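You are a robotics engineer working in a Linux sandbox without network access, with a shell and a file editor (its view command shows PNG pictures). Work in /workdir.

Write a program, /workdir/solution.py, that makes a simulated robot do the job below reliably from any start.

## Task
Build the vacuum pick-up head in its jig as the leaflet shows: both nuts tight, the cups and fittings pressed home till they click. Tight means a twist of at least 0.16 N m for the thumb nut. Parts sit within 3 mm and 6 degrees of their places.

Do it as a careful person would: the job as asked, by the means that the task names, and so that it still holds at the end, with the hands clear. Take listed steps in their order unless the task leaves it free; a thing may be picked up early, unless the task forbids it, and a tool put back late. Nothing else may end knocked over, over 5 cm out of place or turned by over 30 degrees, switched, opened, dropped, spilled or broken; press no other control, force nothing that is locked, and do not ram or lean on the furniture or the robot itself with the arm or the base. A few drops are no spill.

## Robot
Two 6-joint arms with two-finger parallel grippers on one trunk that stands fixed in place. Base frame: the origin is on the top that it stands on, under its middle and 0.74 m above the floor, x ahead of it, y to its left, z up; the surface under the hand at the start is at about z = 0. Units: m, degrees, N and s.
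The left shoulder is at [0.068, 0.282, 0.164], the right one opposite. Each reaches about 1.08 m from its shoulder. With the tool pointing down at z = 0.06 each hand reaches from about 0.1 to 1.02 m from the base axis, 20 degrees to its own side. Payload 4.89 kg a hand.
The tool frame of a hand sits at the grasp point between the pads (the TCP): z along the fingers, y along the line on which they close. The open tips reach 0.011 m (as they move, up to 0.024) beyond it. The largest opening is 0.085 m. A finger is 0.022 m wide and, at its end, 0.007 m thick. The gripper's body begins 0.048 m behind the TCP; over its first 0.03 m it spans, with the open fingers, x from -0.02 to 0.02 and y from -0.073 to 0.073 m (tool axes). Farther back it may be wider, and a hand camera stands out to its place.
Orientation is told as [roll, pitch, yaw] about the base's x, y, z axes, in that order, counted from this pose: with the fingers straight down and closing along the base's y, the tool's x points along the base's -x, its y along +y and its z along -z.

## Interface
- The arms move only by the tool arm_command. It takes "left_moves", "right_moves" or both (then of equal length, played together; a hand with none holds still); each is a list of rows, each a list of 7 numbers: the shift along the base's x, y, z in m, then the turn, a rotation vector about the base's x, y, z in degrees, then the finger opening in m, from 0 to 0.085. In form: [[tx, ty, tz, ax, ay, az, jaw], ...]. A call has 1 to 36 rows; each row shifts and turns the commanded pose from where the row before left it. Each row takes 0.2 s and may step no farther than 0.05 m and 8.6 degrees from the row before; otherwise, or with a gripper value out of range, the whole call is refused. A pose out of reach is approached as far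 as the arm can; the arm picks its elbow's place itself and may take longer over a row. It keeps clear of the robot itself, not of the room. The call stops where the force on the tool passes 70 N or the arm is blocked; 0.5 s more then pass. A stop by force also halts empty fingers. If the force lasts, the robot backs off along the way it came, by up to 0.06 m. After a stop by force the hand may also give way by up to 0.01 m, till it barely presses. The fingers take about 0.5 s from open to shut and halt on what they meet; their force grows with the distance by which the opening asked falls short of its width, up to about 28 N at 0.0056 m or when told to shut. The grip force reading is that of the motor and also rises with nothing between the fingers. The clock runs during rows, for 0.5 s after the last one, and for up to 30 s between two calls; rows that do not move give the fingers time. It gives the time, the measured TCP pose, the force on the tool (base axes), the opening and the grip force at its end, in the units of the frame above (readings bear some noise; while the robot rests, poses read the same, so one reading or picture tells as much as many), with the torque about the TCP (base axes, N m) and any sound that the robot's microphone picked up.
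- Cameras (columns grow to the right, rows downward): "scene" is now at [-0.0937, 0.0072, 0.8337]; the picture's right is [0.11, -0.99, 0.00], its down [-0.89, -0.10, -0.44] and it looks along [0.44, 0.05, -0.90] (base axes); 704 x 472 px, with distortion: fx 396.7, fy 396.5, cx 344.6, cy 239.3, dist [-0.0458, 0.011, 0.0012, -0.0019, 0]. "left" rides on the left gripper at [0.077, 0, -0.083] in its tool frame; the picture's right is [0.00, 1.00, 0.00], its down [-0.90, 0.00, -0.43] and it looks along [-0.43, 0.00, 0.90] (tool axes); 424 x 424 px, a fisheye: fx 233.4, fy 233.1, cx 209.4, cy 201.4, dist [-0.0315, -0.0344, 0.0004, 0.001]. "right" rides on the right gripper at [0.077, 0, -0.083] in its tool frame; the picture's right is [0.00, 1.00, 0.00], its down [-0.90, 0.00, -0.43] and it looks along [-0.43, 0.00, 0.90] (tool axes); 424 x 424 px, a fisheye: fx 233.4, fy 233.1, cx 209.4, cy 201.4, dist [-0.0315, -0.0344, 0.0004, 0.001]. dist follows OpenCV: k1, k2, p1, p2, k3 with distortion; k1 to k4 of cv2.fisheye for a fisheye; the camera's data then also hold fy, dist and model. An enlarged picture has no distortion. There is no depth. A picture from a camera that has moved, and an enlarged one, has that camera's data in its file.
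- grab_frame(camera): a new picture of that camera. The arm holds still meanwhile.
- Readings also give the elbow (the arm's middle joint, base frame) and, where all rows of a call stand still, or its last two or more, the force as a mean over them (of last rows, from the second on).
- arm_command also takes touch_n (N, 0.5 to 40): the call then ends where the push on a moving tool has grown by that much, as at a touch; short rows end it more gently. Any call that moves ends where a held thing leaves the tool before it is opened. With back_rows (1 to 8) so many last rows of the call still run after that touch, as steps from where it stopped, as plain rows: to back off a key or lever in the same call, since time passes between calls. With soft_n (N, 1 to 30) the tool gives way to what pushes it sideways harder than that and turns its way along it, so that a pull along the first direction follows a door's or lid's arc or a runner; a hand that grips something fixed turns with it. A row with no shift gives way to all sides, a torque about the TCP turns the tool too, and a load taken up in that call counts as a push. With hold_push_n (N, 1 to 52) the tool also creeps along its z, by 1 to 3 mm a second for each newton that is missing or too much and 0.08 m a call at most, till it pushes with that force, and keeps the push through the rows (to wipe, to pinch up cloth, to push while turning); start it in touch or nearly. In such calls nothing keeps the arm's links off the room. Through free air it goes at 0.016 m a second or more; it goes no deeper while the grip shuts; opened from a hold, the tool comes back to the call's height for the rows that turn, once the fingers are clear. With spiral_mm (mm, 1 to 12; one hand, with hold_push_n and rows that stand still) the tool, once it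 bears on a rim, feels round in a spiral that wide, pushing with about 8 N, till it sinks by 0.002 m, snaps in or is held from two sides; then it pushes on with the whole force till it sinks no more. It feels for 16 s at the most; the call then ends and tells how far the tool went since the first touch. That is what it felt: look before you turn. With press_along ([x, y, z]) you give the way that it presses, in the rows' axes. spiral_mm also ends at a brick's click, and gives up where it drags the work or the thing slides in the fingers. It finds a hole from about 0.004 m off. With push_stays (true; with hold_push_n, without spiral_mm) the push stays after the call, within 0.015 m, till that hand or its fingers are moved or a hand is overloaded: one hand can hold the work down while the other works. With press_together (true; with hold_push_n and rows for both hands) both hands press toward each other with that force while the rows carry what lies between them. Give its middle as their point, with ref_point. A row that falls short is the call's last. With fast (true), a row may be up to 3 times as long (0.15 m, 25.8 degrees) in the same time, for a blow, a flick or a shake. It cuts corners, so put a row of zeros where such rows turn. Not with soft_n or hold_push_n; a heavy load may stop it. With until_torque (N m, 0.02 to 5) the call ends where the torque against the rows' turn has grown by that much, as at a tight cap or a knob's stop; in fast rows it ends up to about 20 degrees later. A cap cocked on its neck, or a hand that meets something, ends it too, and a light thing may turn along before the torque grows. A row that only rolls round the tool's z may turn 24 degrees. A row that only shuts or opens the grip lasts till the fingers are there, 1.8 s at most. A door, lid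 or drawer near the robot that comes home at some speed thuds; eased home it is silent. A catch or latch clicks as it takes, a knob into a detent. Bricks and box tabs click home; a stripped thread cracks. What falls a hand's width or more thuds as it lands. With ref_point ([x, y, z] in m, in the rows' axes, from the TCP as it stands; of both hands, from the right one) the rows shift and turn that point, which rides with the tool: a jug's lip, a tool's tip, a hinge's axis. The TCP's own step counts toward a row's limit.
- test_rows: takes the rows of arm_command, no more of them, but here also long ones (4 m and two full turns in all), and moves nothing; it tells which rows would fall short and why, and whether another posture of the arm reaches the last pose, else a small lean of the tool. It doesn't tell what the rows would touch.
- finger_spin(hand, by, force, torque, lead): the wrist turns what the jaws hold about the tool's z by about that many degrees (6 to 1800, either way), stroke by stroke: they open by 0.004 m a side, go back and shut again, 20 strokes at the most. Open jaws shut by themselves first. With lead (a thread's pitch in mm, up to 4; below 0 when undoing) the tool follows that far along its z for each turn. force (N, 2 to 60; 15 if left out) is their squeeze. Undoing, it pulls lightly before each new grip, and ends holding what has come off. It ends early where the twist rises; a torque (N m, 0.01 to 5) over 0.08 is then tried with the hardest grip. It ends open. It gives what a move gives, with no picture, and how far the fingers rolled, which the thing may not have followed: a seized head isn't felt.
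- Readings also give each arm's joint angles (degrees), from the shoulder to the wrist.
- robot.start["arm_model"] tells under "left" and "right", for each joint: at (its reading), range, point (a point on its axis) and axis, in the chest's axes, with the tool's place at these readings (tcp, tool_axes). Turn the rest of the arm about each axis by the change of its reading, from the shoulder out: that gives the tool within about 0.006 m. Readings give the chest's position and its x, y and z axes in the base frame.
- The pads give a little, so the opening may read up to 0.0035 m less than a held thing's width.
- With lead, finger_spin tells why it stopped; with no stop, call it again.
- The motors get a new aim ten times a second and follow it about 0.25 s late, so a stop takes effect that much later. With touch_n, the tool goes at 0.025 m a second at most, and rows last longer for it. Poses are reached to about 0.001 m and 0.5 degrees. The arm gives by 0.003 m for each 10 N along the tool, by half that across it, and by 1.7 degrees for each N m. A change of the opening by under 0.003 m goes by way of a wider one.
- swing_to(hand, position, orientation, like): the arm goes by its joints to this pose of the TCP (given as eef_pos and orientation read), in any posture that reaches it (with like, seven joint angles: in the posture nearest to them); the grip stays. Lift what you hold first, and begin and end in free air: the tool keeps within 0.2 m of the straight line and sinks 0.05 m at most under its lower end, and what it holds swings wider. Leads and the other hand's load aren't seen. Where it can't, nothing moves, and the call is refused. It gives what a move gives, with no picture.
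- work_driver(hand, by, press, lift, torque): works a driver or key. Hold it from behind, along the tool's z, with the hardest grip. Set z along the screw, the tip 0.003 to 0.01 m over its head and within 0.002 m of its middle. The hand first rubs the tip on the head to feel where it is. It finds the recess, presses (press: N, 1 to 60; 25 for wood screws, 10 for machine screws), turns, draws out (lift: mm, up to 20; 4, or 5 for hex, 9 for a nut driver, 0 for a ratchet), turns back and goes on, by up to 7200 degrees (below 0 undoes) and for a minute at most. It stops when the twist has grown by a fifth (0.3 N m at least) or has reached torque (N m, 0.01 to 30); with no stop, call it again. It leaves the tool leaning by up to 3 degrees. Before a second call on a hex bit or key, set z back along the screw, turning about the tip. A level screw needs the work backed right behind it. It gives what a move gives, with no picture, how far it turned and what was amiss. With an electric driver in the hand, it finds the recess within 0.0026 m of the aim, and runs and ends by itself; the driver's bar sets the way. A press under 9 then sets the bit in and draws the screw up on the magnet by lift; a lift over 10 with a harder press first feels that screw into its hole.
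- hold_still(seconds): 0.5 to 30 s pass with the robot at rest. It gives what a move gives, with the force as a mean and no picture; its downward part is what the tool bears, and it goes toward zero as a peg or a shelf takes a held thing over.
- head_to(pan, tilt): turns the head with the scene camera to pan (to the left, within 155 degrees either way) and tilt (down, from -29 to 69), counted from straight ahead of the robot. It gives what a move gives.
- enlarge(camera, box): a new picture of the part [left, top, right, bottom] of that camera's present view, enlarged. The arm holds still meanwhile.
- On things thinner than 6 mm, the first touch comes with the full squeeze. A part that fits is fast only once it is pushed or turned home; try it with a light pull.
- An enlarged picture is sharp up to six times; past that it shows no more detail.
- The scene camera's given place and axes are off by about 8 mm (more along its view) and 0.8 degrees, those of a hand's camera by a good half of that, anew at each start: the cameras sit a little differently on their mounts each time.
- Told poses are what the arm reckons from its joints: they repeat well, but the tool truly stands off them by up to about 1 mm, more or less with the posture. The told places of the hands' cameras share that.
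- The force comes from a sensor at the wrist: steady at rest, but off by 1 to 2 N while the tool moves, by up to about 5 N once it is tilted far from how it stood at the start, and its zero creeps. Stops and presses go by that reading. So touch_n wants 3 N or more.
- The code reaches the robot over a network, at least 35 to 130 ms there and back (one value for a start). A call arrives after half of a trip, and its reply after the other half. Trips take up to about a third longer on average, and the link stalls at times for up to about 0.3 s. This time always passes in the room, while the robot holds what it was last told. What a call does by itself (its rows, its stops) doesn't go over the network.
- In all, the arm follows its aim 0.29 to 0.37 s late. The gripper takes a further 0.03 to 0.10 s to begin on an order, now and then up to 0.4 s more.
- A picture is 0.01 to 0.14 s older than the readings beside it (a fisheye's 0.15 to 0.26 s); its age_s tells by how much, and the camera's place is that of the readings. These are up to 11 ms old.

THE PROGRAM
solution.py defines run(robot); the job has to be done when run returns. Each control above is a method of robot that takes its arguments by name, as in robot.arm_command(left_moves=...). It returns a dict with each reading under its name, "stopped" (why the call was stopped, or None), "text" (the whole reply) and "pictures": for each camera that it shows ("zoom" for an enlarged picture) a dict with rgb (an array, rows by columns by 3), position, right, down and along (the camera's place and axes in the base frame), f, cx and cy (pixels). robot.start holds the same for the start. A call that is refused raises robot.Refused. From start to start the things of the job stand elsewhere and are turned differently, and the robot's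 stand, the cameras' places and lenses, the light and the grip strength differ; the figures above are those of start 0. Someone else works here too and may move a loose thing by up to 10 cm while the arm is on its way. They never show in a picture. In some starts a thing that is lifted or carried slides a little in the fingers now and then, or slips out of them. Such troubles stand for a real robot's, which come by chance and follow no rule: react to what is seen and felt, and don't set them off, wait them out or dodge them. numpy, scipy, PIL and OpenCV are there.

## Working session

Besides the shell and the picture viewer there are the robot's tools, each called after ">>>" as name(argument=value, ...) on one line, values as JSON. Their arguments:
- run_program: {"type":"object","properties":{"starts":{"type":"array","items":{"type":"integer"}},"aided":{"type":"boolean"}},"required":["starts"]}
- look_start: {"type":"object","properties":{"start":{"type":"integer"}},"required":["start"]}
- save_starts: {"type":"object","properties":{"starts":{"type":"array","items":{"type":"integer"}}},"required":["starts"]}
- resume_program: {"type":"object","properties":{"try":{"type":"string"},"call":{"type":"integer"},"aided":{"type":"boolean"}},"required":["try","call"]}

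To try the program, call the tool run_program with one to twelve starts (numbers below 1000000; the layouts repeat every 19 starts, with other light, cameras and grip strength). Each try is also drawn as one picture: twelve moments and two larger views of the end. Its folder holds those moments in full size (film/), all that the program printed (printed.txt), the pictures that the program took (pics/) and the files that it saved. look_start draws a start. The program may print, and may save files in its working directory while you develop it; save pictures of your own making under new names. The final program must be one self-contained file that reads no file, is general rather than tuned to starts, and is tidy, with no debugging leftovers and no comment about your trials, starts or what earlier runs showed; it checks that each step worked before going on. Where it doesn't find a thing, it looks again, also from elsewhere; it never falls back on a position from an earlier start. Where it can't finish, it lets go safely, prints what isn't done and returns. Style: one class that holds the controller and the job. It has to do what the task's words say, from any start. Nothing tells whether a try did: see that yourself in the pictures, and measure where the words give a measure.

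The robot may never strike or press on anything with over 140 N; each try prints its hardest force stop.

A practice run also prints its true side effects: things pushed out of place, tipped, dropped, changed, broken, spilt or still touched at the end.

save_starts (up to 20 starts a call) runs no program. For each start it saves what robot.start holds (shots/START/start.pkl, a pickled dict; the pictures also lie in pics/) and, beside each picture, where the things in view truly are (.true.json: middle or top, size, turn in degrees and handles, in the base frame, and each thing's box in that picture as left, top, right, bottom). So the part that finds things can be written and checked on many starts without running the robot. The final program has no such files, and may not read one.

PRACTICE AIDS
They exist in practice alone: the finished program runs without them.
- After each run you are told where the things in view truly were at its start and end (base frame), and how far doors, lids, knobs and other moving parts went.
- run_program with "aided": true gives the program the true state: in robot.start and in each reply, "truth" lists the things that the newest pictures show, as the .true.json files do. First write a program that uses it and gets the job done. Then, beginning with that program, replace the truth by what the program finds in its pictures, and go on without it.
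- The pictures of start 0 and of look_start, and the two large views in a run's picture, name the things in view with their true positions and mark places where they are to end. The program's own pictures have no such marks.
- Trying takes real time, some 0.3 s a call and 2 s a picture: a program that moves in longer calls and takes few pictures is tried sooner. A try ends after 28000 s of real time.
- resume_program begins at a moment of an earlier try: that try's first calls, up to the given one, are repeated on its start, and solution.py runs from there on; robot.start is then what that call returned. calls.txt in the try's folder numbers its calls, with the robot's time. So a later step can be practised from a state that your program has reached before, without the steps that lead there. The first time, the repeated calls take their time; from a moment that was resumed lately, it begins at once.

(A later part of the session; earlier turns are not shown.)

View /workdir/start0/pics/000_scene.png

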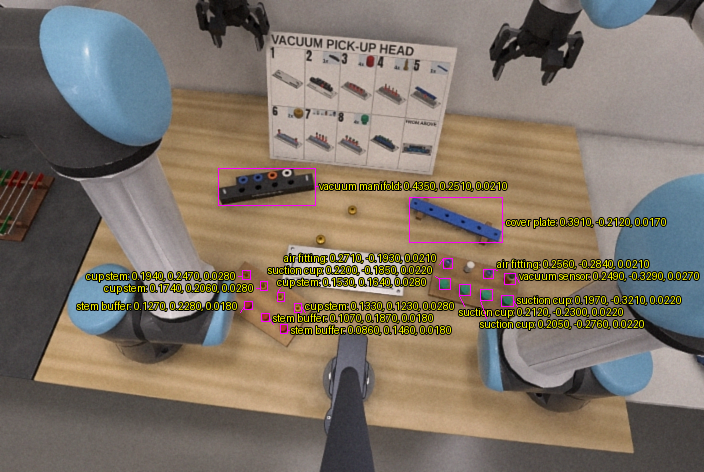

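>>> run_program(starts=[0,4,13])

```text
start 0: the program ran to its end; ended at 148 s after 133 calls; force stops 0; side effects: none; picture: runs/008_start0/film.png
truly, at the start (base frame, m): vacuum manifold middle [0.435, 0.251, 0.021], turned -72.0 degrees; cover plate middle [0.391, -0.212, 0.017], turned -108.0 degrees; cup stem middle [0.194, 0.247, 0.028], turned -116.0 degrees; stem buffer middle [0.127, 0.228, 0.018], turned -116.0 degrees; cup stem middle [0.174, 0.206, 0.028], turned -116.0 degrees; stem buffer middle [0.107, 0.187, 0.018], turned -116.0 degrees; cup stem middle [0.153, 0.164, 0.028], turned -116.0 degrees; stem buffer middle [0.086, 0.146, 0.018], turned -116.0 degrees; cup stem middle [0.133, 0.123, 0.028], turned -116.0 degrees; suction cup middle [0.22, -0.185, 0.022], turned -99.0 degrees; suction cup middle [0.212, -0.23, 0.022], turned -99.0 degrees; suction cup middle [0.205, -0.276, 0.022], turned -99.0 degrees; suction cup middle [0.197, -0.321, 0.022], turned -99.0 degrees; air fitting middle [0.256, -0.284, 0.021], turned -99.0 degrees; air fitting middle [0.271, -0.193, 0.021], turned -99.0 degrees; vacuum sensor middle [0.249, -0.329, 0.027], turned -99.0 degrees
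truly, at the end (base frame, m): vacuum manifold middle [0.435, 0.251, 0.021], turned -72.0 degrees; cover plate middle [0.391, -0.212, 0.017], turned -108.0 degrees; stem buffer middle [0.147, 0.27, 0.018], turned -116.0 degrees; cup stem middle [0.194, 0.247, 0.028], turned -116.0 degrees; stem buffer middle [0.127, 0.228, 0.018], turned -116.0 degrees; cup stem middle [0.174, 0.206, 0.028], turned -116.0 degrees; stem buffer middle [0.107, 0.187, 0.018], turned -116.0 degrees; cup stem middle [0.153, 0.164, 0.028], turned -116.0 degrees; stem buffer middle [0.086, 0.146, 0.018], turned -116.0 degrees; cup stem middle [0.133, 0.123, 0.028], turned -116.0 degrees; suction cup middle [0.22, -0.185, 0.022], turned -99.0 degrees; suction cup middle [0.212, -0.23, 0.022], turned -99.0 degrees; suction cup middle [0.205, -0.276, 0.022], turned -99.0 degrees; suction cup middle [0.197, -0.321, 0.022], turned -99.0 degrees; air fitting middle [0.256, -0.284, 0.021], turned -99.0 degrees; air fitting middle [0.271, -0.193, 0.021], turned -99.0 degrees

start 4: the program ran to its end; ended at 143 s after 73 calls; force stops 0; side effects: none; picture: runs/008_start4/film.png
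truly, at the start (base frame, m): vacuum manifold middle [0.382, 0.169, 0.021], turned -107.0 degrees; cover plate middle [0.352, -0.349, 0.017], turned -97.0 degrees; stem buffer middle [0.163, 0.27, 0.018], turned -117.0 degrees; cup stem middle [0.209, 0.247, 0.028], turned -117.0 degrees; stem buffer middle [0.142, 0.229, 0.018], turned -117.0 degrees; cup stem middle [0.188, 0.206, 0.028], turned -117.0 degrees; stem buffer middle [0.121, 0.188, 0.018], turned -117.0 degrees; cup stem middle [0.167, 0.165, 0.028], turned -117.0 degrees; stem buffer middle [0.1, 0.148, 0.018], turned -117.0 degrees; cup stem middle [0.146, 0.124, 0.028], turned -117.0 degrees; suction cup middle [0.203, -0.277, 0.022], turned -103.0 degrees; suction cup middle [0.193, -0.322, 0.022], turned -103.0 degrees; suction cup middle [0.183, -0.367, 0.022], turned -103.0 degrees; suction cup middle [0.173, -0.412, 0.022], turned -103.0 degrees; air fitting middle [0.234, -0.378, 0.021], turned -103.0 degrees; air fitting middle [0.254, -0.288, 0.021], turned -103.0 degrees
truly, at the end (base frame, m): vacuum manifold middle [0.382, 0.169, 0.021], turned -107.0 degrees; cover plate middle [0.352, -0.349, 0.017], turned -97.0 degrees; stem buffer middle [0.163, 0.27, 0.018], turned -117.0 degrees; cup stem middle [0.209, 0.247, 0.028], turned -117.0 degrees; stem buffer middle [0.142, 0.229, 0.018], turned -117.0 degrees; cup stem middle [0.188, 0.206, 0.028], turned -117.0 degrees; stem buffer middle [0.121, 0.188, 0.018], turned -117.0 degrees; cup stem middle [0.167, 0.165, 0.028], turned -117.0 degrees; stem buffer middle [0.1, 0.148, 0.018], turned -117.0 degrees; cup stem middle [0.146, 0.124, 0.028], turned -117.0 degrees; suction cup middle [0.203, -0.277, 0.022], turned -103.0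 degrees; suction cup middle [0.193, -0.322, 0.022], turned -103.0 degrees; suction cup middle [0.183, -0.367, 0.022], turned -103.0 degrees; suction cup middle [0.173, -0.412, 0.022], turned -103.0 degrees; air fitting middle [0.234, -0.378, 0.021], turned -103.0 degrees; air fitting middle [0.254, -0.288, 0.021], turned -103.0 degrees

start 13: the program ran to its end; ended at 150 s after 73 calls; force stops 0; side effects: none; picture: runs/008_start13/film.png
truly, at the start (base frame, m): vacuum manifold middle [0.47, 0.262, 0.021], turned -85.0 degrees; cover plate middle [0.461, -0.172, 0.017], turned -76.0 degrees; stem buffer middle [0.222, 0.409, 0.018], turned -107.0 degrees; cup stem middle [0.272, 0.394, 0.028], turned -107.0 degrees; stem buffer middle [0.208, 0.365, 0.018], turned -107.0 degrees; cup stem middle [0.258, 0.35, 0.028], turned -107.0 degrees; stem buffer middle [0.195, 0.321, 0.018], turned -107.0 degrees; cup stem middle [0.245, 0.306, 0.028], turned -107.0 degrees; stem buffer middle [0.182, 0.277, 0.018], turned -107.0 degrees; cup stem middle [0.232, 0.262, 0.028], turned -107.0 degrees; suction cup middle [0.092, -0.051, 0.022], turned -81.0 degrees; suction cup middle [0.099, -0.096, 0.022], turned -81.0 degrees; suction cup middle [0.106, -0.141, 0.022], turned -81.0 degrees; suction cup middle [0.113, -0.187, 0.022], turned -81.0 degrees; air fitting middle [0.157, -0.133, 0.021], turned -81.0 degrees; air fitting middle [0.143, -0.042, 0.021], turned -81.0 degrees
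truly, at the end (base frame, m): vacuum manifold middle [0.47, 0.262, 0.021], turned -85.0 degrees; cover plate middle [0.461, -0.172, 0.017], turned -76.0 degrees; stem buffer middle [0.222, 0.409, 0.018], turned -107.0 degrees; cup stem middle [0.272, 0.394, 0.028], turned -107.0 degrees; stem buffer middle [0.208, 0.365, 0.018], turned -107.0 degrees; cup stem middle [0.258, 0.35, 0.028], turned -107.0 degrees; stem buffer middle [0.195, 0.321, 0.018], turned -107.0 degrees; cup stem middle [0.245, 0.306, 0.028], turned -107.0 degrees; stem buffer middle [0.182, 0.277, 0.018], turned -107.0 degrees; cup stem middle [0.232, 0.262, 0.028], turned -107.0 degrees; suction cup middle [0.092, -0.051, 0.022], turned -81.0 degrees; suction cup middle [0.099, -0.096, 0.022], turned -81.0 degrees; suction cup middle [0.106, -0.141, 0.022], turned -81.0 degrees; suction cup middle [0.113, -0.187, 0.022], turned -81.0 degrees; air fitting middle [0.157, -0.133, 0.021], turned -81.0 degrees; air fitting middle [0.143, -0.042, 0.021], turned -81.0 degrees
```

```bash
cd /workdir && cut -c1-260 runs/008_start0/log.txt | grep -v '^#[0-9]* test' 
```

```text
#1 t1.5 arm_ l n4 j85  -> [653.3, 320.4, 362.6] [0.0, 0.0, 0.0] F[0.1, -0.1, -0.4] M[0.0, 0.01, -0.01] w85.1 g0.1 
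#2 t3.2 arm_ l n5 j85  -> [479.9, 286.6, 399.8] [0.0, -0.1, 0.0] F[0.0, -0.3, -0.4] M[0.05, 0.0, 0.01] w85.1 g0.0 
#3 t10.8 arm_ l n34 j85  -> [-393.1, 670.3, 450.5] [0.0, 0.0, 165.8] F[1.1, 0.7, -0.5] M[-0.08, 0.16, 0.0] w85.1 g0.1 
#4 t11.9 arm_ r n2 j85  -> [541.2, -264.9, 380.0] [0.0, -0.1, -0.1] F[0.1, 0.2, -0.4] M[-0.01, 0.04, 0.01] w85.1 g0.1 
#5 t13.1 arm_ r n2 j85  -> [479.9, -285.3, 399.4] [0.1, -0.2, -0.1] F[0.3, 0.0, -0.1] M[0.04, 0.04, 0.02] w85.1 g0.1 
#6 t21.5 arm_ r n34 j85  -> [-391.8, -671.9, 450.9] [-0.4, 0.4, -165.6] F[0.1, 0.1, -0.2] M[0.03, 0.01, 0.0] w85.1 g0.0 
buffer [(0.85, [87.0, 155.0]), (0.87, [108.0, 196.0]), (0.83, [129.0, 237.0]), (0.81, [149.0, 279.0]), (0.88, [87.0, 155.0]), (0.84, [108.0, 196.0]), (0.85, [128.0, 237.0]), (0.81, [149.0, 279.0])]
stem [(0.85, [134.0, 131.0]), (0.86, [155.0, 173.0]), (0.84, [175.0, 215.0]), (0.85, [195.0, 256.0]), (0.67, [298.0, 104.0]), (0.66, [383.0, 38.0]), (0.84, [134.0, 131.0]), (0.85, [154.0, 173.0]), (0.85, [176.0, 214.0]), (0.84, [195.0, 256.0]), (0.68, [298.0, 
nut [(0.48, [141.0, 134.0]), (0.47, [161.0, 178.0]), (0.47, [182.0, 219.0]), (0.48, [202.0, 261.0]), (0.75, [306.0, 107.0]), (0.73, [392.0, 41.0]), (0.48, [140.0, 135.0]), (0.46, [161.0, 177.0]), (0.48, [182.0, 219.0]), (0.47, [203.0, 262.0]), (0.74, [305.0, 1
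fitting [(0.68, [255.0, -274.0]), (0.66, [271.0, -184.0]), (0.59, [437.0, 310.0]), (0.58, [443.0, 283.0]), (0.59, [437.0, 309.0]), (0.59, [447.0, 275.0]), (0.67, [255.0, -274.0]), (0.66, [271.0, -184.0])]
sensor [(0.84, [246.0, -320.0]), (0.54, [467.0, 250.0]), (0.54, [467.0, 250.0]), (0.84, [246.0, -319.0])]
silencer [(0.91, [261.0, -229.0]), (0.44, [465.0, 210.0]), (0.44, [465.0, 210.0]), (0.94, [262.0, -230.0])]
cup [(0.9, [194.0, -309.0]), (0.89, [202.0, -264.0]), (0.91, [210.0, -220.0]), (0.9, [217.0, -175.0]), (0.9, [194.0, -309.0]), (0.89, [202.0, -265.0]), (0.91, [210.0, -220.0]), (0.9, [217.0, -175.0])]
manifold ['[425.8 255.0 26.0] ypr[-72.3   0.    0. ]', '[426.0 254.6 26.0] ypr[-72.3   0.    0. ]']
cover ['[385.9 -202.3 14.0] ypr[-108.5    0.     0. ]', '[385.7 -202.2 14.0] ypr[-108.7    0.     0. ]']
jig ['[232.0 43.5 8.0] ypr[-90.1   0.    0. ]']
#12 t30.6 arm_ l n34 j85  -> [479.3, 286.4, 399.9] [0.0, 0.2, 0.1] F[0.3, -0.1, -0.2] M[0.0, 0.06, 0.0] w85.1 g0.2 
#13 t33.6 arm_ l n11 j85  -> [310.8, 34.5, 220.0] [-0.1, -0.2, -40.1] F[0.2, 0.5, -0.1] M[-0.06, 0.04, 0.01] w85.1 g0.0 
#14 t36.1 arm_ l n9 j85  -> [453.8, 264.4, 195.7] [0.2, 0.0, -3.2] F[0.1, -0.3, -0.4] M[0.01, -0.01, 0.0] w85.1 g0.1 
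   fit v[15] ring_outline share 0.93 pose [423.3 247.3 26.0] ypr[-72.5   0.    0. ] delta [0.1 -0.1 0.0] ypr[-0.4  0.   0. ]
#16 t37.5 arm_ l n3 j85  -> [451.3, 256.3, 196.5] [-0.3, -0.1, -3.3] F[0.4, 0.0, -0.3] M[0.0, 0.06, 0.0] w85.1 g0.1 
#18 t40.7 arm_ l n12 j85  -> [446.1, 264.8, 136.3] [0.3, -14.7, -63.2] F[0.5, 1.1, -0.3] M[-0.18, 0.05, -0.03] w85.1 g0.0 
#20 t44.1 arm_ l n13 j85  -> [431.1, 234.8, 126.3] [-0.1, -0.1, -133.0] F[-0.1, 0.5, 0.1] M[-0.08, 0.0, 0.0] w85.1 g0.0 
#22 t47.1 arm_ l n11 j85  -> [450.7, 256.4, 116.3] [-0.2, -0.2, -63.4] F[-0.2, -0.4, 0.1] M[0.04, -0.04, 0.0] w85.1 g0.1 
#24 t50.4 arm_ l n12 j85  -> [470.9, 255.2, 126.1] [0.2, 15.0, -3.1] F[-0.2, -0.3, -0.3] M[0.02, -0.02, -0.02] w85.1 g0.0 
#26 t53.8 arm_ l n13 j85  -> [440.8, 238.5, 106.4] [-0.2, 0.3, 61.6] F[0.7, 0.1, 0.1] M[0.0, 0.1, 0.0] w85.1 g0.1 
#28 t56.8 arm_ l n11 j85  -> [432.8, 279.8, 136.1] [0.2, 0.0, 127.0] F[0.5, -0.2, -0.3] M[0.01, 0.06, 0.0] w85.1 g0.1 
   fit v[17, 19, 21, 23, 25, 27, 29] ring_outline share 0.98 pose [423.7 247.0 26.2] ypr[-72.4   0.    0. ] delta [0.5 0.3 0.2] ypr[0.1 0.  0. ]
mount [-1.9 -1.7 3.1] ypr[-0.   0.4 -0.3]
#30 t58.6 arm_ l n4 j85  -> [432.3, 279.8, 256.7] [0.1, 0.0, 127.0] F[0.1, -0.3, -0.9] M[0.03, 0.02, -0.03] w85.1 g0.1 
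#31 t62.6 arm_ l n16 j85  -> [481.0, 286.3, 400.2] [-0.1, -0.4, 0.0] F[0.6, 0.0, -0.8] M[-0.02, 0.09, 0.01] w85.1 g0.0 
#32 t71.0 arm_ l n34 j85  -> [-392.1, 671.6, 451.1] [0.4, 0.4, 165.8] F[0.3, -0.1, -0.3] M[0.01, 0.03, -0.01] w85.1 g0.1 
#33 t78.6 arm_ r n34 j85  -> [479.7, -285.7, 400.5] [-0.1, 0.1, -0.3] F[0.3, 0.2, -0.5] M[0.0, 0.05, 0.01] w85.1 g0.1 
#34 t81.5 arm_ r n11 j85  -> [310.5, -34.3, 219.8] [0.1, 0.0, 40.0] F[0.1, 0.1, -0.4] M[0.02, 0.02, 0.0] w85.1 g0.0 
#35 t85.3 arm_ r n11 j85  -> [450.9, 255.5, 196.0] [0.0, -0.3, 50.0] F[0.0, -0.1, -0.5] M[0.05, 0.0, 0.03] w85.1 g0.0 
   fit v[36] ring_outline share 0.93 pose [425.1 249.2 26.2] ypr[-72.2   0.    0. ] delta [0.3 -0.2 0.0] ypr[-0.3  0.   0. ]
#37 t86.8 arm_ r n3 j85  -> [453.2, 258.0, 196.6] [0.0, 0.3, 50.0] F[0.2, -0.1, -0.3] M[0.03, 0.04, 0.01] w85.1 g0.0 
#39 t90.2 arm_ r n12 j85  -> [443.1, 260.5, 137.1] [-0.1, -15.2, -9.9] F[0.1, -0.1, 0.3] M[0.05, 0.02, 0.01] w85.1 g0.1 
#41 t93.6 arm_ r n13 j85  -> [457.7, 228.5, 125.8] [0.0, 0.1, -80.2] F[-0.1, 0.1, -0.4] M[-0.01, 0.0, 0.02] w85.1 g0.1 
#43 t96.7 arm_ r n11 j85  -> [452.3, 258.1, 115.3] [-0.1, 0.0, -10.0] F[0.2, -0.2, 0.0] M[0.07, 0.01, 0.0] w85.1 g0.0 
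#45 t99.9 arm_ r n12 j85  -> [464.9, 272.5, 126.9] [0.3, 14.9, 49.9] F[0.3, 0.1, -0.3] M[-0.05, 0.04, -0.01] w85.1 g0.0 
#47 t103.4 arm_ r n13 j85  -> [461.5, 240.3, 106.1] [-0.1, 0.3, 115.3] F[0.3, 0.3, -0.4] M[-0.03, 0.06, 0.02] w85.1 g0.0 
#49 t106.4 arm_ r n11 j85  -> [423.0, 257.6, 135.7] [-0.2, -0.2, 179.9] F[0.2, 0.4, -0.3] M[-0.06, 0.04, 0.01] w85.1 g0.0 
   fit v[38, 40, 42, 44, 46, 48, 50] ring_outline share 0.95 pose [423.9 247.1 26.0] ypr[-72.5   0.    0. ] delta [1.6 -1.8 -0.2] ypr[-0.3  0.   0. ]
mount [-1.8 -2.5 3.3] ypr[0.3 0.2 0.2]
#51 t110.2 arm_ r n14 j85  -> [229.9, 95.9, 207.1] [0.4, 0.0, 90.2] F[0.3, 0.4, -0.4] M[-0.04, 0.04, 0.0] w85.1 g0.1 
   fit v[52] jig_outline share 0.93 pose [235.9 35.2 8.0] ypr[-90.   0.   0.] delta [0.3 5.7 0.0] ypr[0. 0. 0.]
#53 t114.3 arm_ r n16 j0  -> [229.7, 36.2, 37.4] [-0.2, 0.1, -0.1] F[0.2, 0.3, -0.2] M[-0.03, 0.01, 0.02] w0.0 g22.2 
#54 t115.8 arm_ r n4 j0 {'touch_n': 4} -> [229.7, 35.6, 32.0] [-0.2, 0.1, -0.1] F[0.1, 0.5, 0.6] M[-0.02, 0.01, 0.01] w0.0 g22.5 stopped in row 4 (right hand): the force on the tool changed by as much as was asked; the commanded pose now lies on the row's line
#55 t116.9 hold r n1 j0 {'seconds': 0.6} -> [229.7, 35.5, 32.0] [-0.2, 0.1, -0.1] F[-0.1, 0.2, 0.1] M[0.01, -0.01, 0.0] w0.0 g22.0 
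#56 t118.3 arm_ r n3 j0  -> [230.5, 35.8, 61.8] [0.2, -0.3, -0.1] F[0.2, 0.1, -0.5] M[-0.01, 0.02, 0.0] w0.0 g21.9 
#57 t120.0 arm_ r n5 j20  -> [230.1, 35.2, 37.0] [-0.3, 0.2, -0.1] F[0.2, 0.3, -0.2] M[-0.02, 0.05, 0.03] w20.0 g0.0 
#58 t121.4 arm_ r n4 j20 {'touch_n': 4} -> [230.2, 35.8, 32.3] [-0.1, 0.1, 0.0] F[0.3, 0.3, 0.4] M[0.02, -0.01, 0.01] w20.0 g0.1 stopped in row 4 (right hand): the force on the tool changed by as much as was asked; the commanded pose now lies on the row's line
#59 t122.5 hold r n1 j0 {'seconds': 0.6} -> [230.1, 35.7, 32.3] [-0.1, 0.2, 0.0] F[0.3, 0.3, 0.0] M[-0.01, 0.02, 0.01] w20.0 g0.0 
#60 t123.9 arm_ r n3 j20  -> [229.9, 35.6, 62.1] [0.4, -0.4, 0.0] F[0.3, 0.1, -1.1] M[-0.01, 0.04, 0.02] w20.0 g0.0 
#61 t125.6 arm_ r n5 j40  -> [230.4, 35.0, 35.1] [-0.1, 0.2, 0.0] F[-0.1, -0.3, -0.3] M[0.05, 0.01, 0.01] w40.0 g0.1 
#62 t127.0 arm_ r n4 j40 {'touch_n': 4} -> [230.3, 35.4, 30.7] [-0.1, 0.1, 0.0] F[0.2, -0.1, 0.5] M[-0.01, 0.03, 0.01] w40.0 g0.1 stopped in row 4 (right hand): the force on the tool changed by as much as was asked; the commanded pose now lies on the row's lin
#63 t128.1 hold r n1 j0 {'seconds': 0.6} -> [230.3, 35.4, 30.7] [-0.1, 0.1, 0.0] F[0.2, 0.1, 0.2] M[-0.02, 0.03, 0.01] w40.0 g0.0 
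#64 t129.4 arm_ r n3 j40  -> [230.0, 36.0, 59.9] [-0.1, 0.2, 0.0] F[0.2, 0.1, -0.7] M[-0.02, 0.04, 0.02] w40.0 g0.0 
#65 t131.2 arm_ r n5 j60  -> [230.3, 34.9, 31.2] [-0.1, -0.3, 0.0] F[0.1, 0.3, 0.2] M[0.0, 0.03, 0.03] w60.0 g0.1 
#66 t132.6 arm_ r n4 j60 {'touch_n': 4} -> [230.4, 35.5, 27.2] [-0.1, -0.3, 0.0] F[0.2, -0.7, 1.3] M[0.0, 0.06, 0.01] w60.0 g0.0 stopped in row 4 (right hand): the force on the tool changed by as much as was asked; the commanded pose now lies on the row's line
#67 t133.9 hold r n1 j0 {'seconds': 0.6} -> [230.3, 35.6, 27.3] [-0.1, -0.3, 0.0] F[0.3, -0.4, 0.8] M[0.01, 0.08, 0.02] w60.0 g0.0 
#68 t135.2 arm_ r n3 j60  -> [230.1, 35.3, 55.6] [0.4, 0.2, 0.0] F[0.3, 0.1, -0.7] M[-0.01, 0.04, 0.0] w60.0 g0.0 
#69 t136.9 arm_ r n5 j85  -> [230.0, 35.5, 23.5] [-0.1, 0.2, 0.0] F[0.3, 0.3, 0.0] M[-0.01, 0.04, 0.02] w84.9 g0.1 
#70 t138.3 arm_ r n4 j85 {'touch_n': 4} -> [230.3, 35.4, 19.2] [0.0, 0.2, 0.0] F[0.0, -0.4, 0.8] M[0.05, 0.01, 0.03] w85.1 g0.6 stopped in row 4 (right hand): the force on the tool changed by as much as was asked; the commanded pose now lies on the row's line,
#71 t139.5 hold r n1 j0 {'seconds': 0.6} -> [230.3, 35.5, 19.3] [0.0, 0.2, 0.0] F[0.1, -0.3, 0.7] M[0.03, 0.01, 0.02] w85.1 g0.1 
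#72 t140.8 arm_ r n3 j85  -> [230.1, 35.2, 47.8] [0.0, -0.3, 0.0] F[-0.1, -0.2, -0.7] M[0.04, -0.03, 0.01] w84.9 g0.1 
#73 t143.6 arm_ r n10 j85  -> [250.1, 100.2, 130.1] [0.0, -0.1, 60.1] F[0.0, 0.3, -0.5] M[-0.01, 0.0, 0.01] w84.9 g0.0 
REACH 0.105 -62 [False, False, True, True]
REACH 0.113 -4 [False, False, True, True]
REACH 0.117 -70 [False, True, True, True]
REACH 0.12 -20 [False, True, True, True]
REACH 0.127 -82 [False, True, True, True]
REACH 0.135 -15 [False, True, True, True]
REACH 0.135 -78 [True, True, True, True]
REACH 0.15 -10 [True, True, True, True]
REACH 0.15 -50 [True, True, True, True]
POST (0.069, 0.132) [True, True, True, True]
POST (0.092, 0.051) [True, True, False, True]
POST (0.109, 0.045) [True, True, True, True]
POST (0.086, 0.141) [True, True, True, True]
POST (0.06, 0.09) [True, False, True, True]
POST (0.143, 0.042) [True, True, True, True]
```

```bash
cd /workdir && for s in 4 13; do grep -v '^#' runs/008_start$s/log.txt | cut -c1-400; grep hold runs/008_start$s/log.txt | cut -c1-200; done
```

```text
buffer [(0.85, [95.0, 140.0]), (0.84, [116.0, 181.0]), (0.82, [137.0, 222.0]), (0.81, [158.0, 262.0]), (0.91, [96.0, 140.0]), (0.81, [117.0, 182.0]), (0.82, [137.0, 222.0]), (0.8, [158.0, 263.0])]
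stem [(0.88, [141.0, 117.0]), (0.88, [162.0, 158.0]), (0.86, [184.0, 198.0]), (0.85, [204.0, 239.0]), (0.66, [332.0, -86.0]), (0.66, [357.0, -29.0]), (0.87, [142.0, 117.0]), (0.87, [162.0, 158.0]), (0.87, [183.0, 198.0]), (0.87, [204.0, 239.0]), (0.67, [357.0, -30.0]), (0.66, [331.0, -88.0]), (0.67, [357.0, -30.0])]
nut [(0.47, [148.0, 120.0]), (0.47, [170.0, 161.0]), (0.48, [190.0, 201.0]), (0.48, [211.0, 244.0]), (0.76, [341.0, -89.0]), (0.75, [367.0, -29.0]), (0.47, [148.0, 120.0]), (0.48, [169.0, 162.0]), (0.47, [191.0, 202.0]), (0.48, [211.0, 245.0]), (0.74, [367.0, -30.0]), (0.76, [341.0, -89.0]), (0.74, [367.0, -29.0])]
fitting [(0.69, [253.0, -294.0]), (0.55, [392.0, 177.0]), (0.53, [405.0, 203.0]), (0.54, [392.0, 177.0]), (0.55, [402.0, 211.0]), (0.7, [233.0, -384.0]), (0.7, [252.0, -294.0])]
sensor [(0.55, [393.0, 141.0]), (0.48, [392.0, 141.0]), (0.86, [222.0, -429.0])]
silencer [(0.6, [241.0, -337.0]), (0.45, [372.0, 103.0]), (0.47, [375.0, 105.0]), (0.93, [242.0, -338.0])]
cup [(0.87, [190.0, -326.0]), (0.92, [200.0, -282.0]), (0.89, [170.0, -416.0]), (0.9, [181.0, -372.0]), (0.91, [190.0, -327.0]), (0.92, [200.0, -281.0])]
manifold ['[363.1 164.6 26.0] ypr[-106.5    0.     0. ]', '[363.1 164.8 26.0] ypr[-106.6    0.     0. ]']
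cover ['[346.4 -353.1 14.0] ypr[-96.2   0.    0. ]']
jig ['[231.0 -71.1 8.0] ypr[-89.7   0.    0. ]', '[230.6 -73.7 8.0] ypr[-89.6   0.    0. ]']
   fit v[15] ring_outline share 0.96 pose [368.8 172.3 26.0] ypr[-106.9    0.     0. ] delta [-0.8 -0.8 0.0] ypr[-1.5  0.   0. ]
   fit v[17, 19, 21, 23, 25, 27, 29] ring_outline share 0.95 pose [370.1 172.0 26.1] ypr[-107.5    0.     0. ] delta [-0.0 1.3 0.1] ypr[-0.6  0.   0. ]
mount [2.5 1.7 1.8] ypr[ 0.5 -0.7  0.2]
   fit v[36] ring_outline share 0.92 pose [370.5 175.3 26.1] ypr[-107.    0.    0.] delta [0.2 0.0 0.0] ypr[-0.4  0.   0. ]
   fit v[38, 40, 42, 44, 46, 48, 50] ring_outline share 0.95 pose [371.0 172.1 26.5] ypr[-107.1    0.     0. ] delta [2.9 1.4 0.3] ypr[-0.1  0.   0. ]
mount [-2.6 -2.2 -1.2] ypr[ 0.2 -0.  -0.1]
   fit v[52] jig_outline share 0.82 pose [236.4 -64.9 8.0] ypr[-89.8   0.    0. ] delta [1.2 -2.5 0.0] ypr[-0.1  0.   0. ]
#55 t115.4 hold r n1 j0 {'seconds': 0.6} -> [238.9, -63.9, 31.8] [0.0, -0.1, -0.1] F[0.3, 0.6, 0.1] M[-0.08, 0.03, 0.03] w0.0 g24.9 
#59 t121.2 hold r n1 j0 {'seconds': 0.6} -> [239.3, -63.4, 32.1] [0.0, -0.1, -0.1] F[0.4, 0.1, 0.5] M[-0.04, 0.07, 0.0] w20.1 g0.1 
#63 t127.0 hold r n1 j0 {'seconds': 0.6} -> [239.6, -63.2, 30.4] [-0.1, 0.0, 0.2] F[0.1, -0.2, 0.3] M[-0.01, 0.01, 0.02] w39.9 g0.0 
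#67 t132.8 hold r n1 j0 {'seconds': 0.6} -> [239.3, -63.1, 26.9] [0.2, 0.0, 0.0] F[0.6, 0.2, 0.3] M[-0.09, 0.11, 0.02] w60.1 g0.5 
#71 t138.6 hold r n1 j0 {'seconds': 0.6} -> [239.2, -63.2, 18.8] [0.1, 0.1, 0.0] F[0.7, 0.1, 0.4] M[-0.09, 0.05, 0.02] w85.1 g0.5 
buffer [(0.76, [189.0, 256.0]), (0.71, [201.0, 298.0]), (0.8, [189.0, 256.0]), (0.73, [203.0, 300.0]), (0.75, [215.0, 342.0]), (0.7, [230.0, 387.0])]
stem [(0.84, [237.0, 241.0]), (0.85, [250.0, 284.0]), (0.83, [263.0, 327.0]), (0.68, [332.0, 104.0]), (0.66, [361.0, -46.0]), (0.86, [238.0, 242.0]), (0.85, [251.0, 285.0]), (0.84, [264.0, 328.0]), (0.82, [277.0, 370.0]), (0.67, [333.0, 103.0]), (0.68, [362.0, -46.0]), (0.65, [363.0, -45.0])]
nut [(0.48, [245.0, 247.0]), (0.49, [258.0, 290.0]), (0.48, [272.0, 334.0]), (0.73, [341.0, 107.0]), (0.73, [371.0, -46.0]), (0.48, [246.0, 246.0]), (0.47, [258.0, 291.0]), (0.49, [272.0, 334.0]), (0.47, [286.0, 377.0]), (0.72, [341.0, 107.0]), (0.72, [372.0, -47.0]), (0.72, [371.0, -47.0])]
fitting [(0.59, [152.0, -54.0]), (0.62, [166.0, -144.0]), (0.59, [477.0, 297.0]), (0.6, [481.0, 262.0]), (0.6, [478.0, 297.0]), (0.6, [480.0, 262.0]), (0.59, [152.0, -55.0]), (0.64, [165.0, -144.0])]
sensor [(0.69, [171.0, -191.0]), (0.64, [496.0, 228.0]), (0.62, [496.0, 229.0]), (0.71, [171.0, -189.0])]
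silencer [(0.59, [45.0, -58.0]), (0.87, [159.0, -100.0]), (0.43, [484.0, 188.0]), (0.55, [55.0, -47.0]), (0.43, [483.0, 187.0]), (0.44, [32.0, -545.0]), (0.58, [56.0, -51.0]), (0.89, [158.0, -99.0])]
cup [(0.93, [99.0, -63.0]), (0.94, [106.0, -107.0]), (0.92, [114.0, -152.0]), (0.9, [120.0, -196.0]), (0.93, [99.0, -62.0]), (0.94, [106.0, -107.0]), (0.92, [113.0, -152.0]), (0.91, [120.0, -196.0])]
manifold ['[457.5 239.0 26.0] ypr[-84.6   0.    0. ]', '[457.5 238.4 26.0] ypr[-84.   0.   0.]']
cover ['[459.0 -183.1 14.0] ypr[-75.8   0.    0. ]', '[459.2 -182.9 14.0] ypr[-75.9   0.    0. ]']
jig ['[240.7 19.3 8.0] ypr[-90.   0.   0.]']
   fit v[15] ring_outline share 0.95 pose [453.4 257.6 26.0] ypr[-85.5   0.    0. ] delta [0.2 -0.0 0.0] ypr[-0.4  0.   0. ]
   fit v[17, 19, 21, 23, 25, 27, 29] ring_outline share 0.96 pose [457.3 260.6 25.5] ypr[-85.6   0.    0. ] delta [-2.7 4.1 -0.5] ypr[-0.1  0.   0. ]
mount [3.0 2.9 2.4] ypr[ 0.1  0.  -0. ]
   fit v[36] ring_outline share 0.96 pose [454.5 255.0 25.5] ypr[-85.2   0.    0. ] delta [-0.3 0.0 0.0] ypr[-0.3  0.   0. ]
   fit v[38, 40, 42, 44, 46, 48, 50] ring_outline share 0.97 pose [457.8 261.0 25.6] ypr[-85.5   0.    0. ] delta [-5.8 3.8 0.0] ypr[-0.3  0.   0. ]
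mount [2.0 4.6 1.7] ypr[ 0.2 -0.2 -0.3]
   fit v[52] jig_outline share 0.90 pose [236.0 34.7 8.0] ypr[-90.1   0.    0. ] delta [6.6 -5.1 0.0] ypr[-0.1  0.   0. ]
#55 t122.3 hold r n1 j0 {'seconds': 0.6} -> [240.8, 41.1, 32.0] [0.0, -0.1, 0.1] F[-0.8, -0.1, 1.0] M[0.04, -0.14, 0.01] w0.0 g31.9 
#59 t128.3 hold r n1 j0 {'seconds': 0.6} -> [241.6, 41.4, 32.2] [0.0, -0.1, -0.4] F[-0.5, -0.1, 0.3] M[0.03, -0.09, 0.01] w20.0 g0.0 
#63 t134.3 hold r n1 j0 {'seconds': 0.6} -> [241.3, 41.3, 30.6] [0.0, -0.1, 0.1] F[-0.2, 0.0, 1.0] M[-0.01, -0.05, 0.03] w40.0 g0.1 
#67 t140.2 hold r n1 j0 {'seconds': 0.6} -> [240.9, 41.4, 26.8] [0.0, 0.0, 0.1] F[-1.0, 0.5, 1.1] M[-0.09, -0.16, 0.0] w60.0 g0.1 
#71 t146.2 hold r n1 j0 {'seconds': 0.6} -> [241.6, 41.5, 18.9] [0.0, 0.0, 0.1] F[-0.6, 0.2, 0.9] M[-0.04, -0.1, 0.02] w84.8 g0.4 
```

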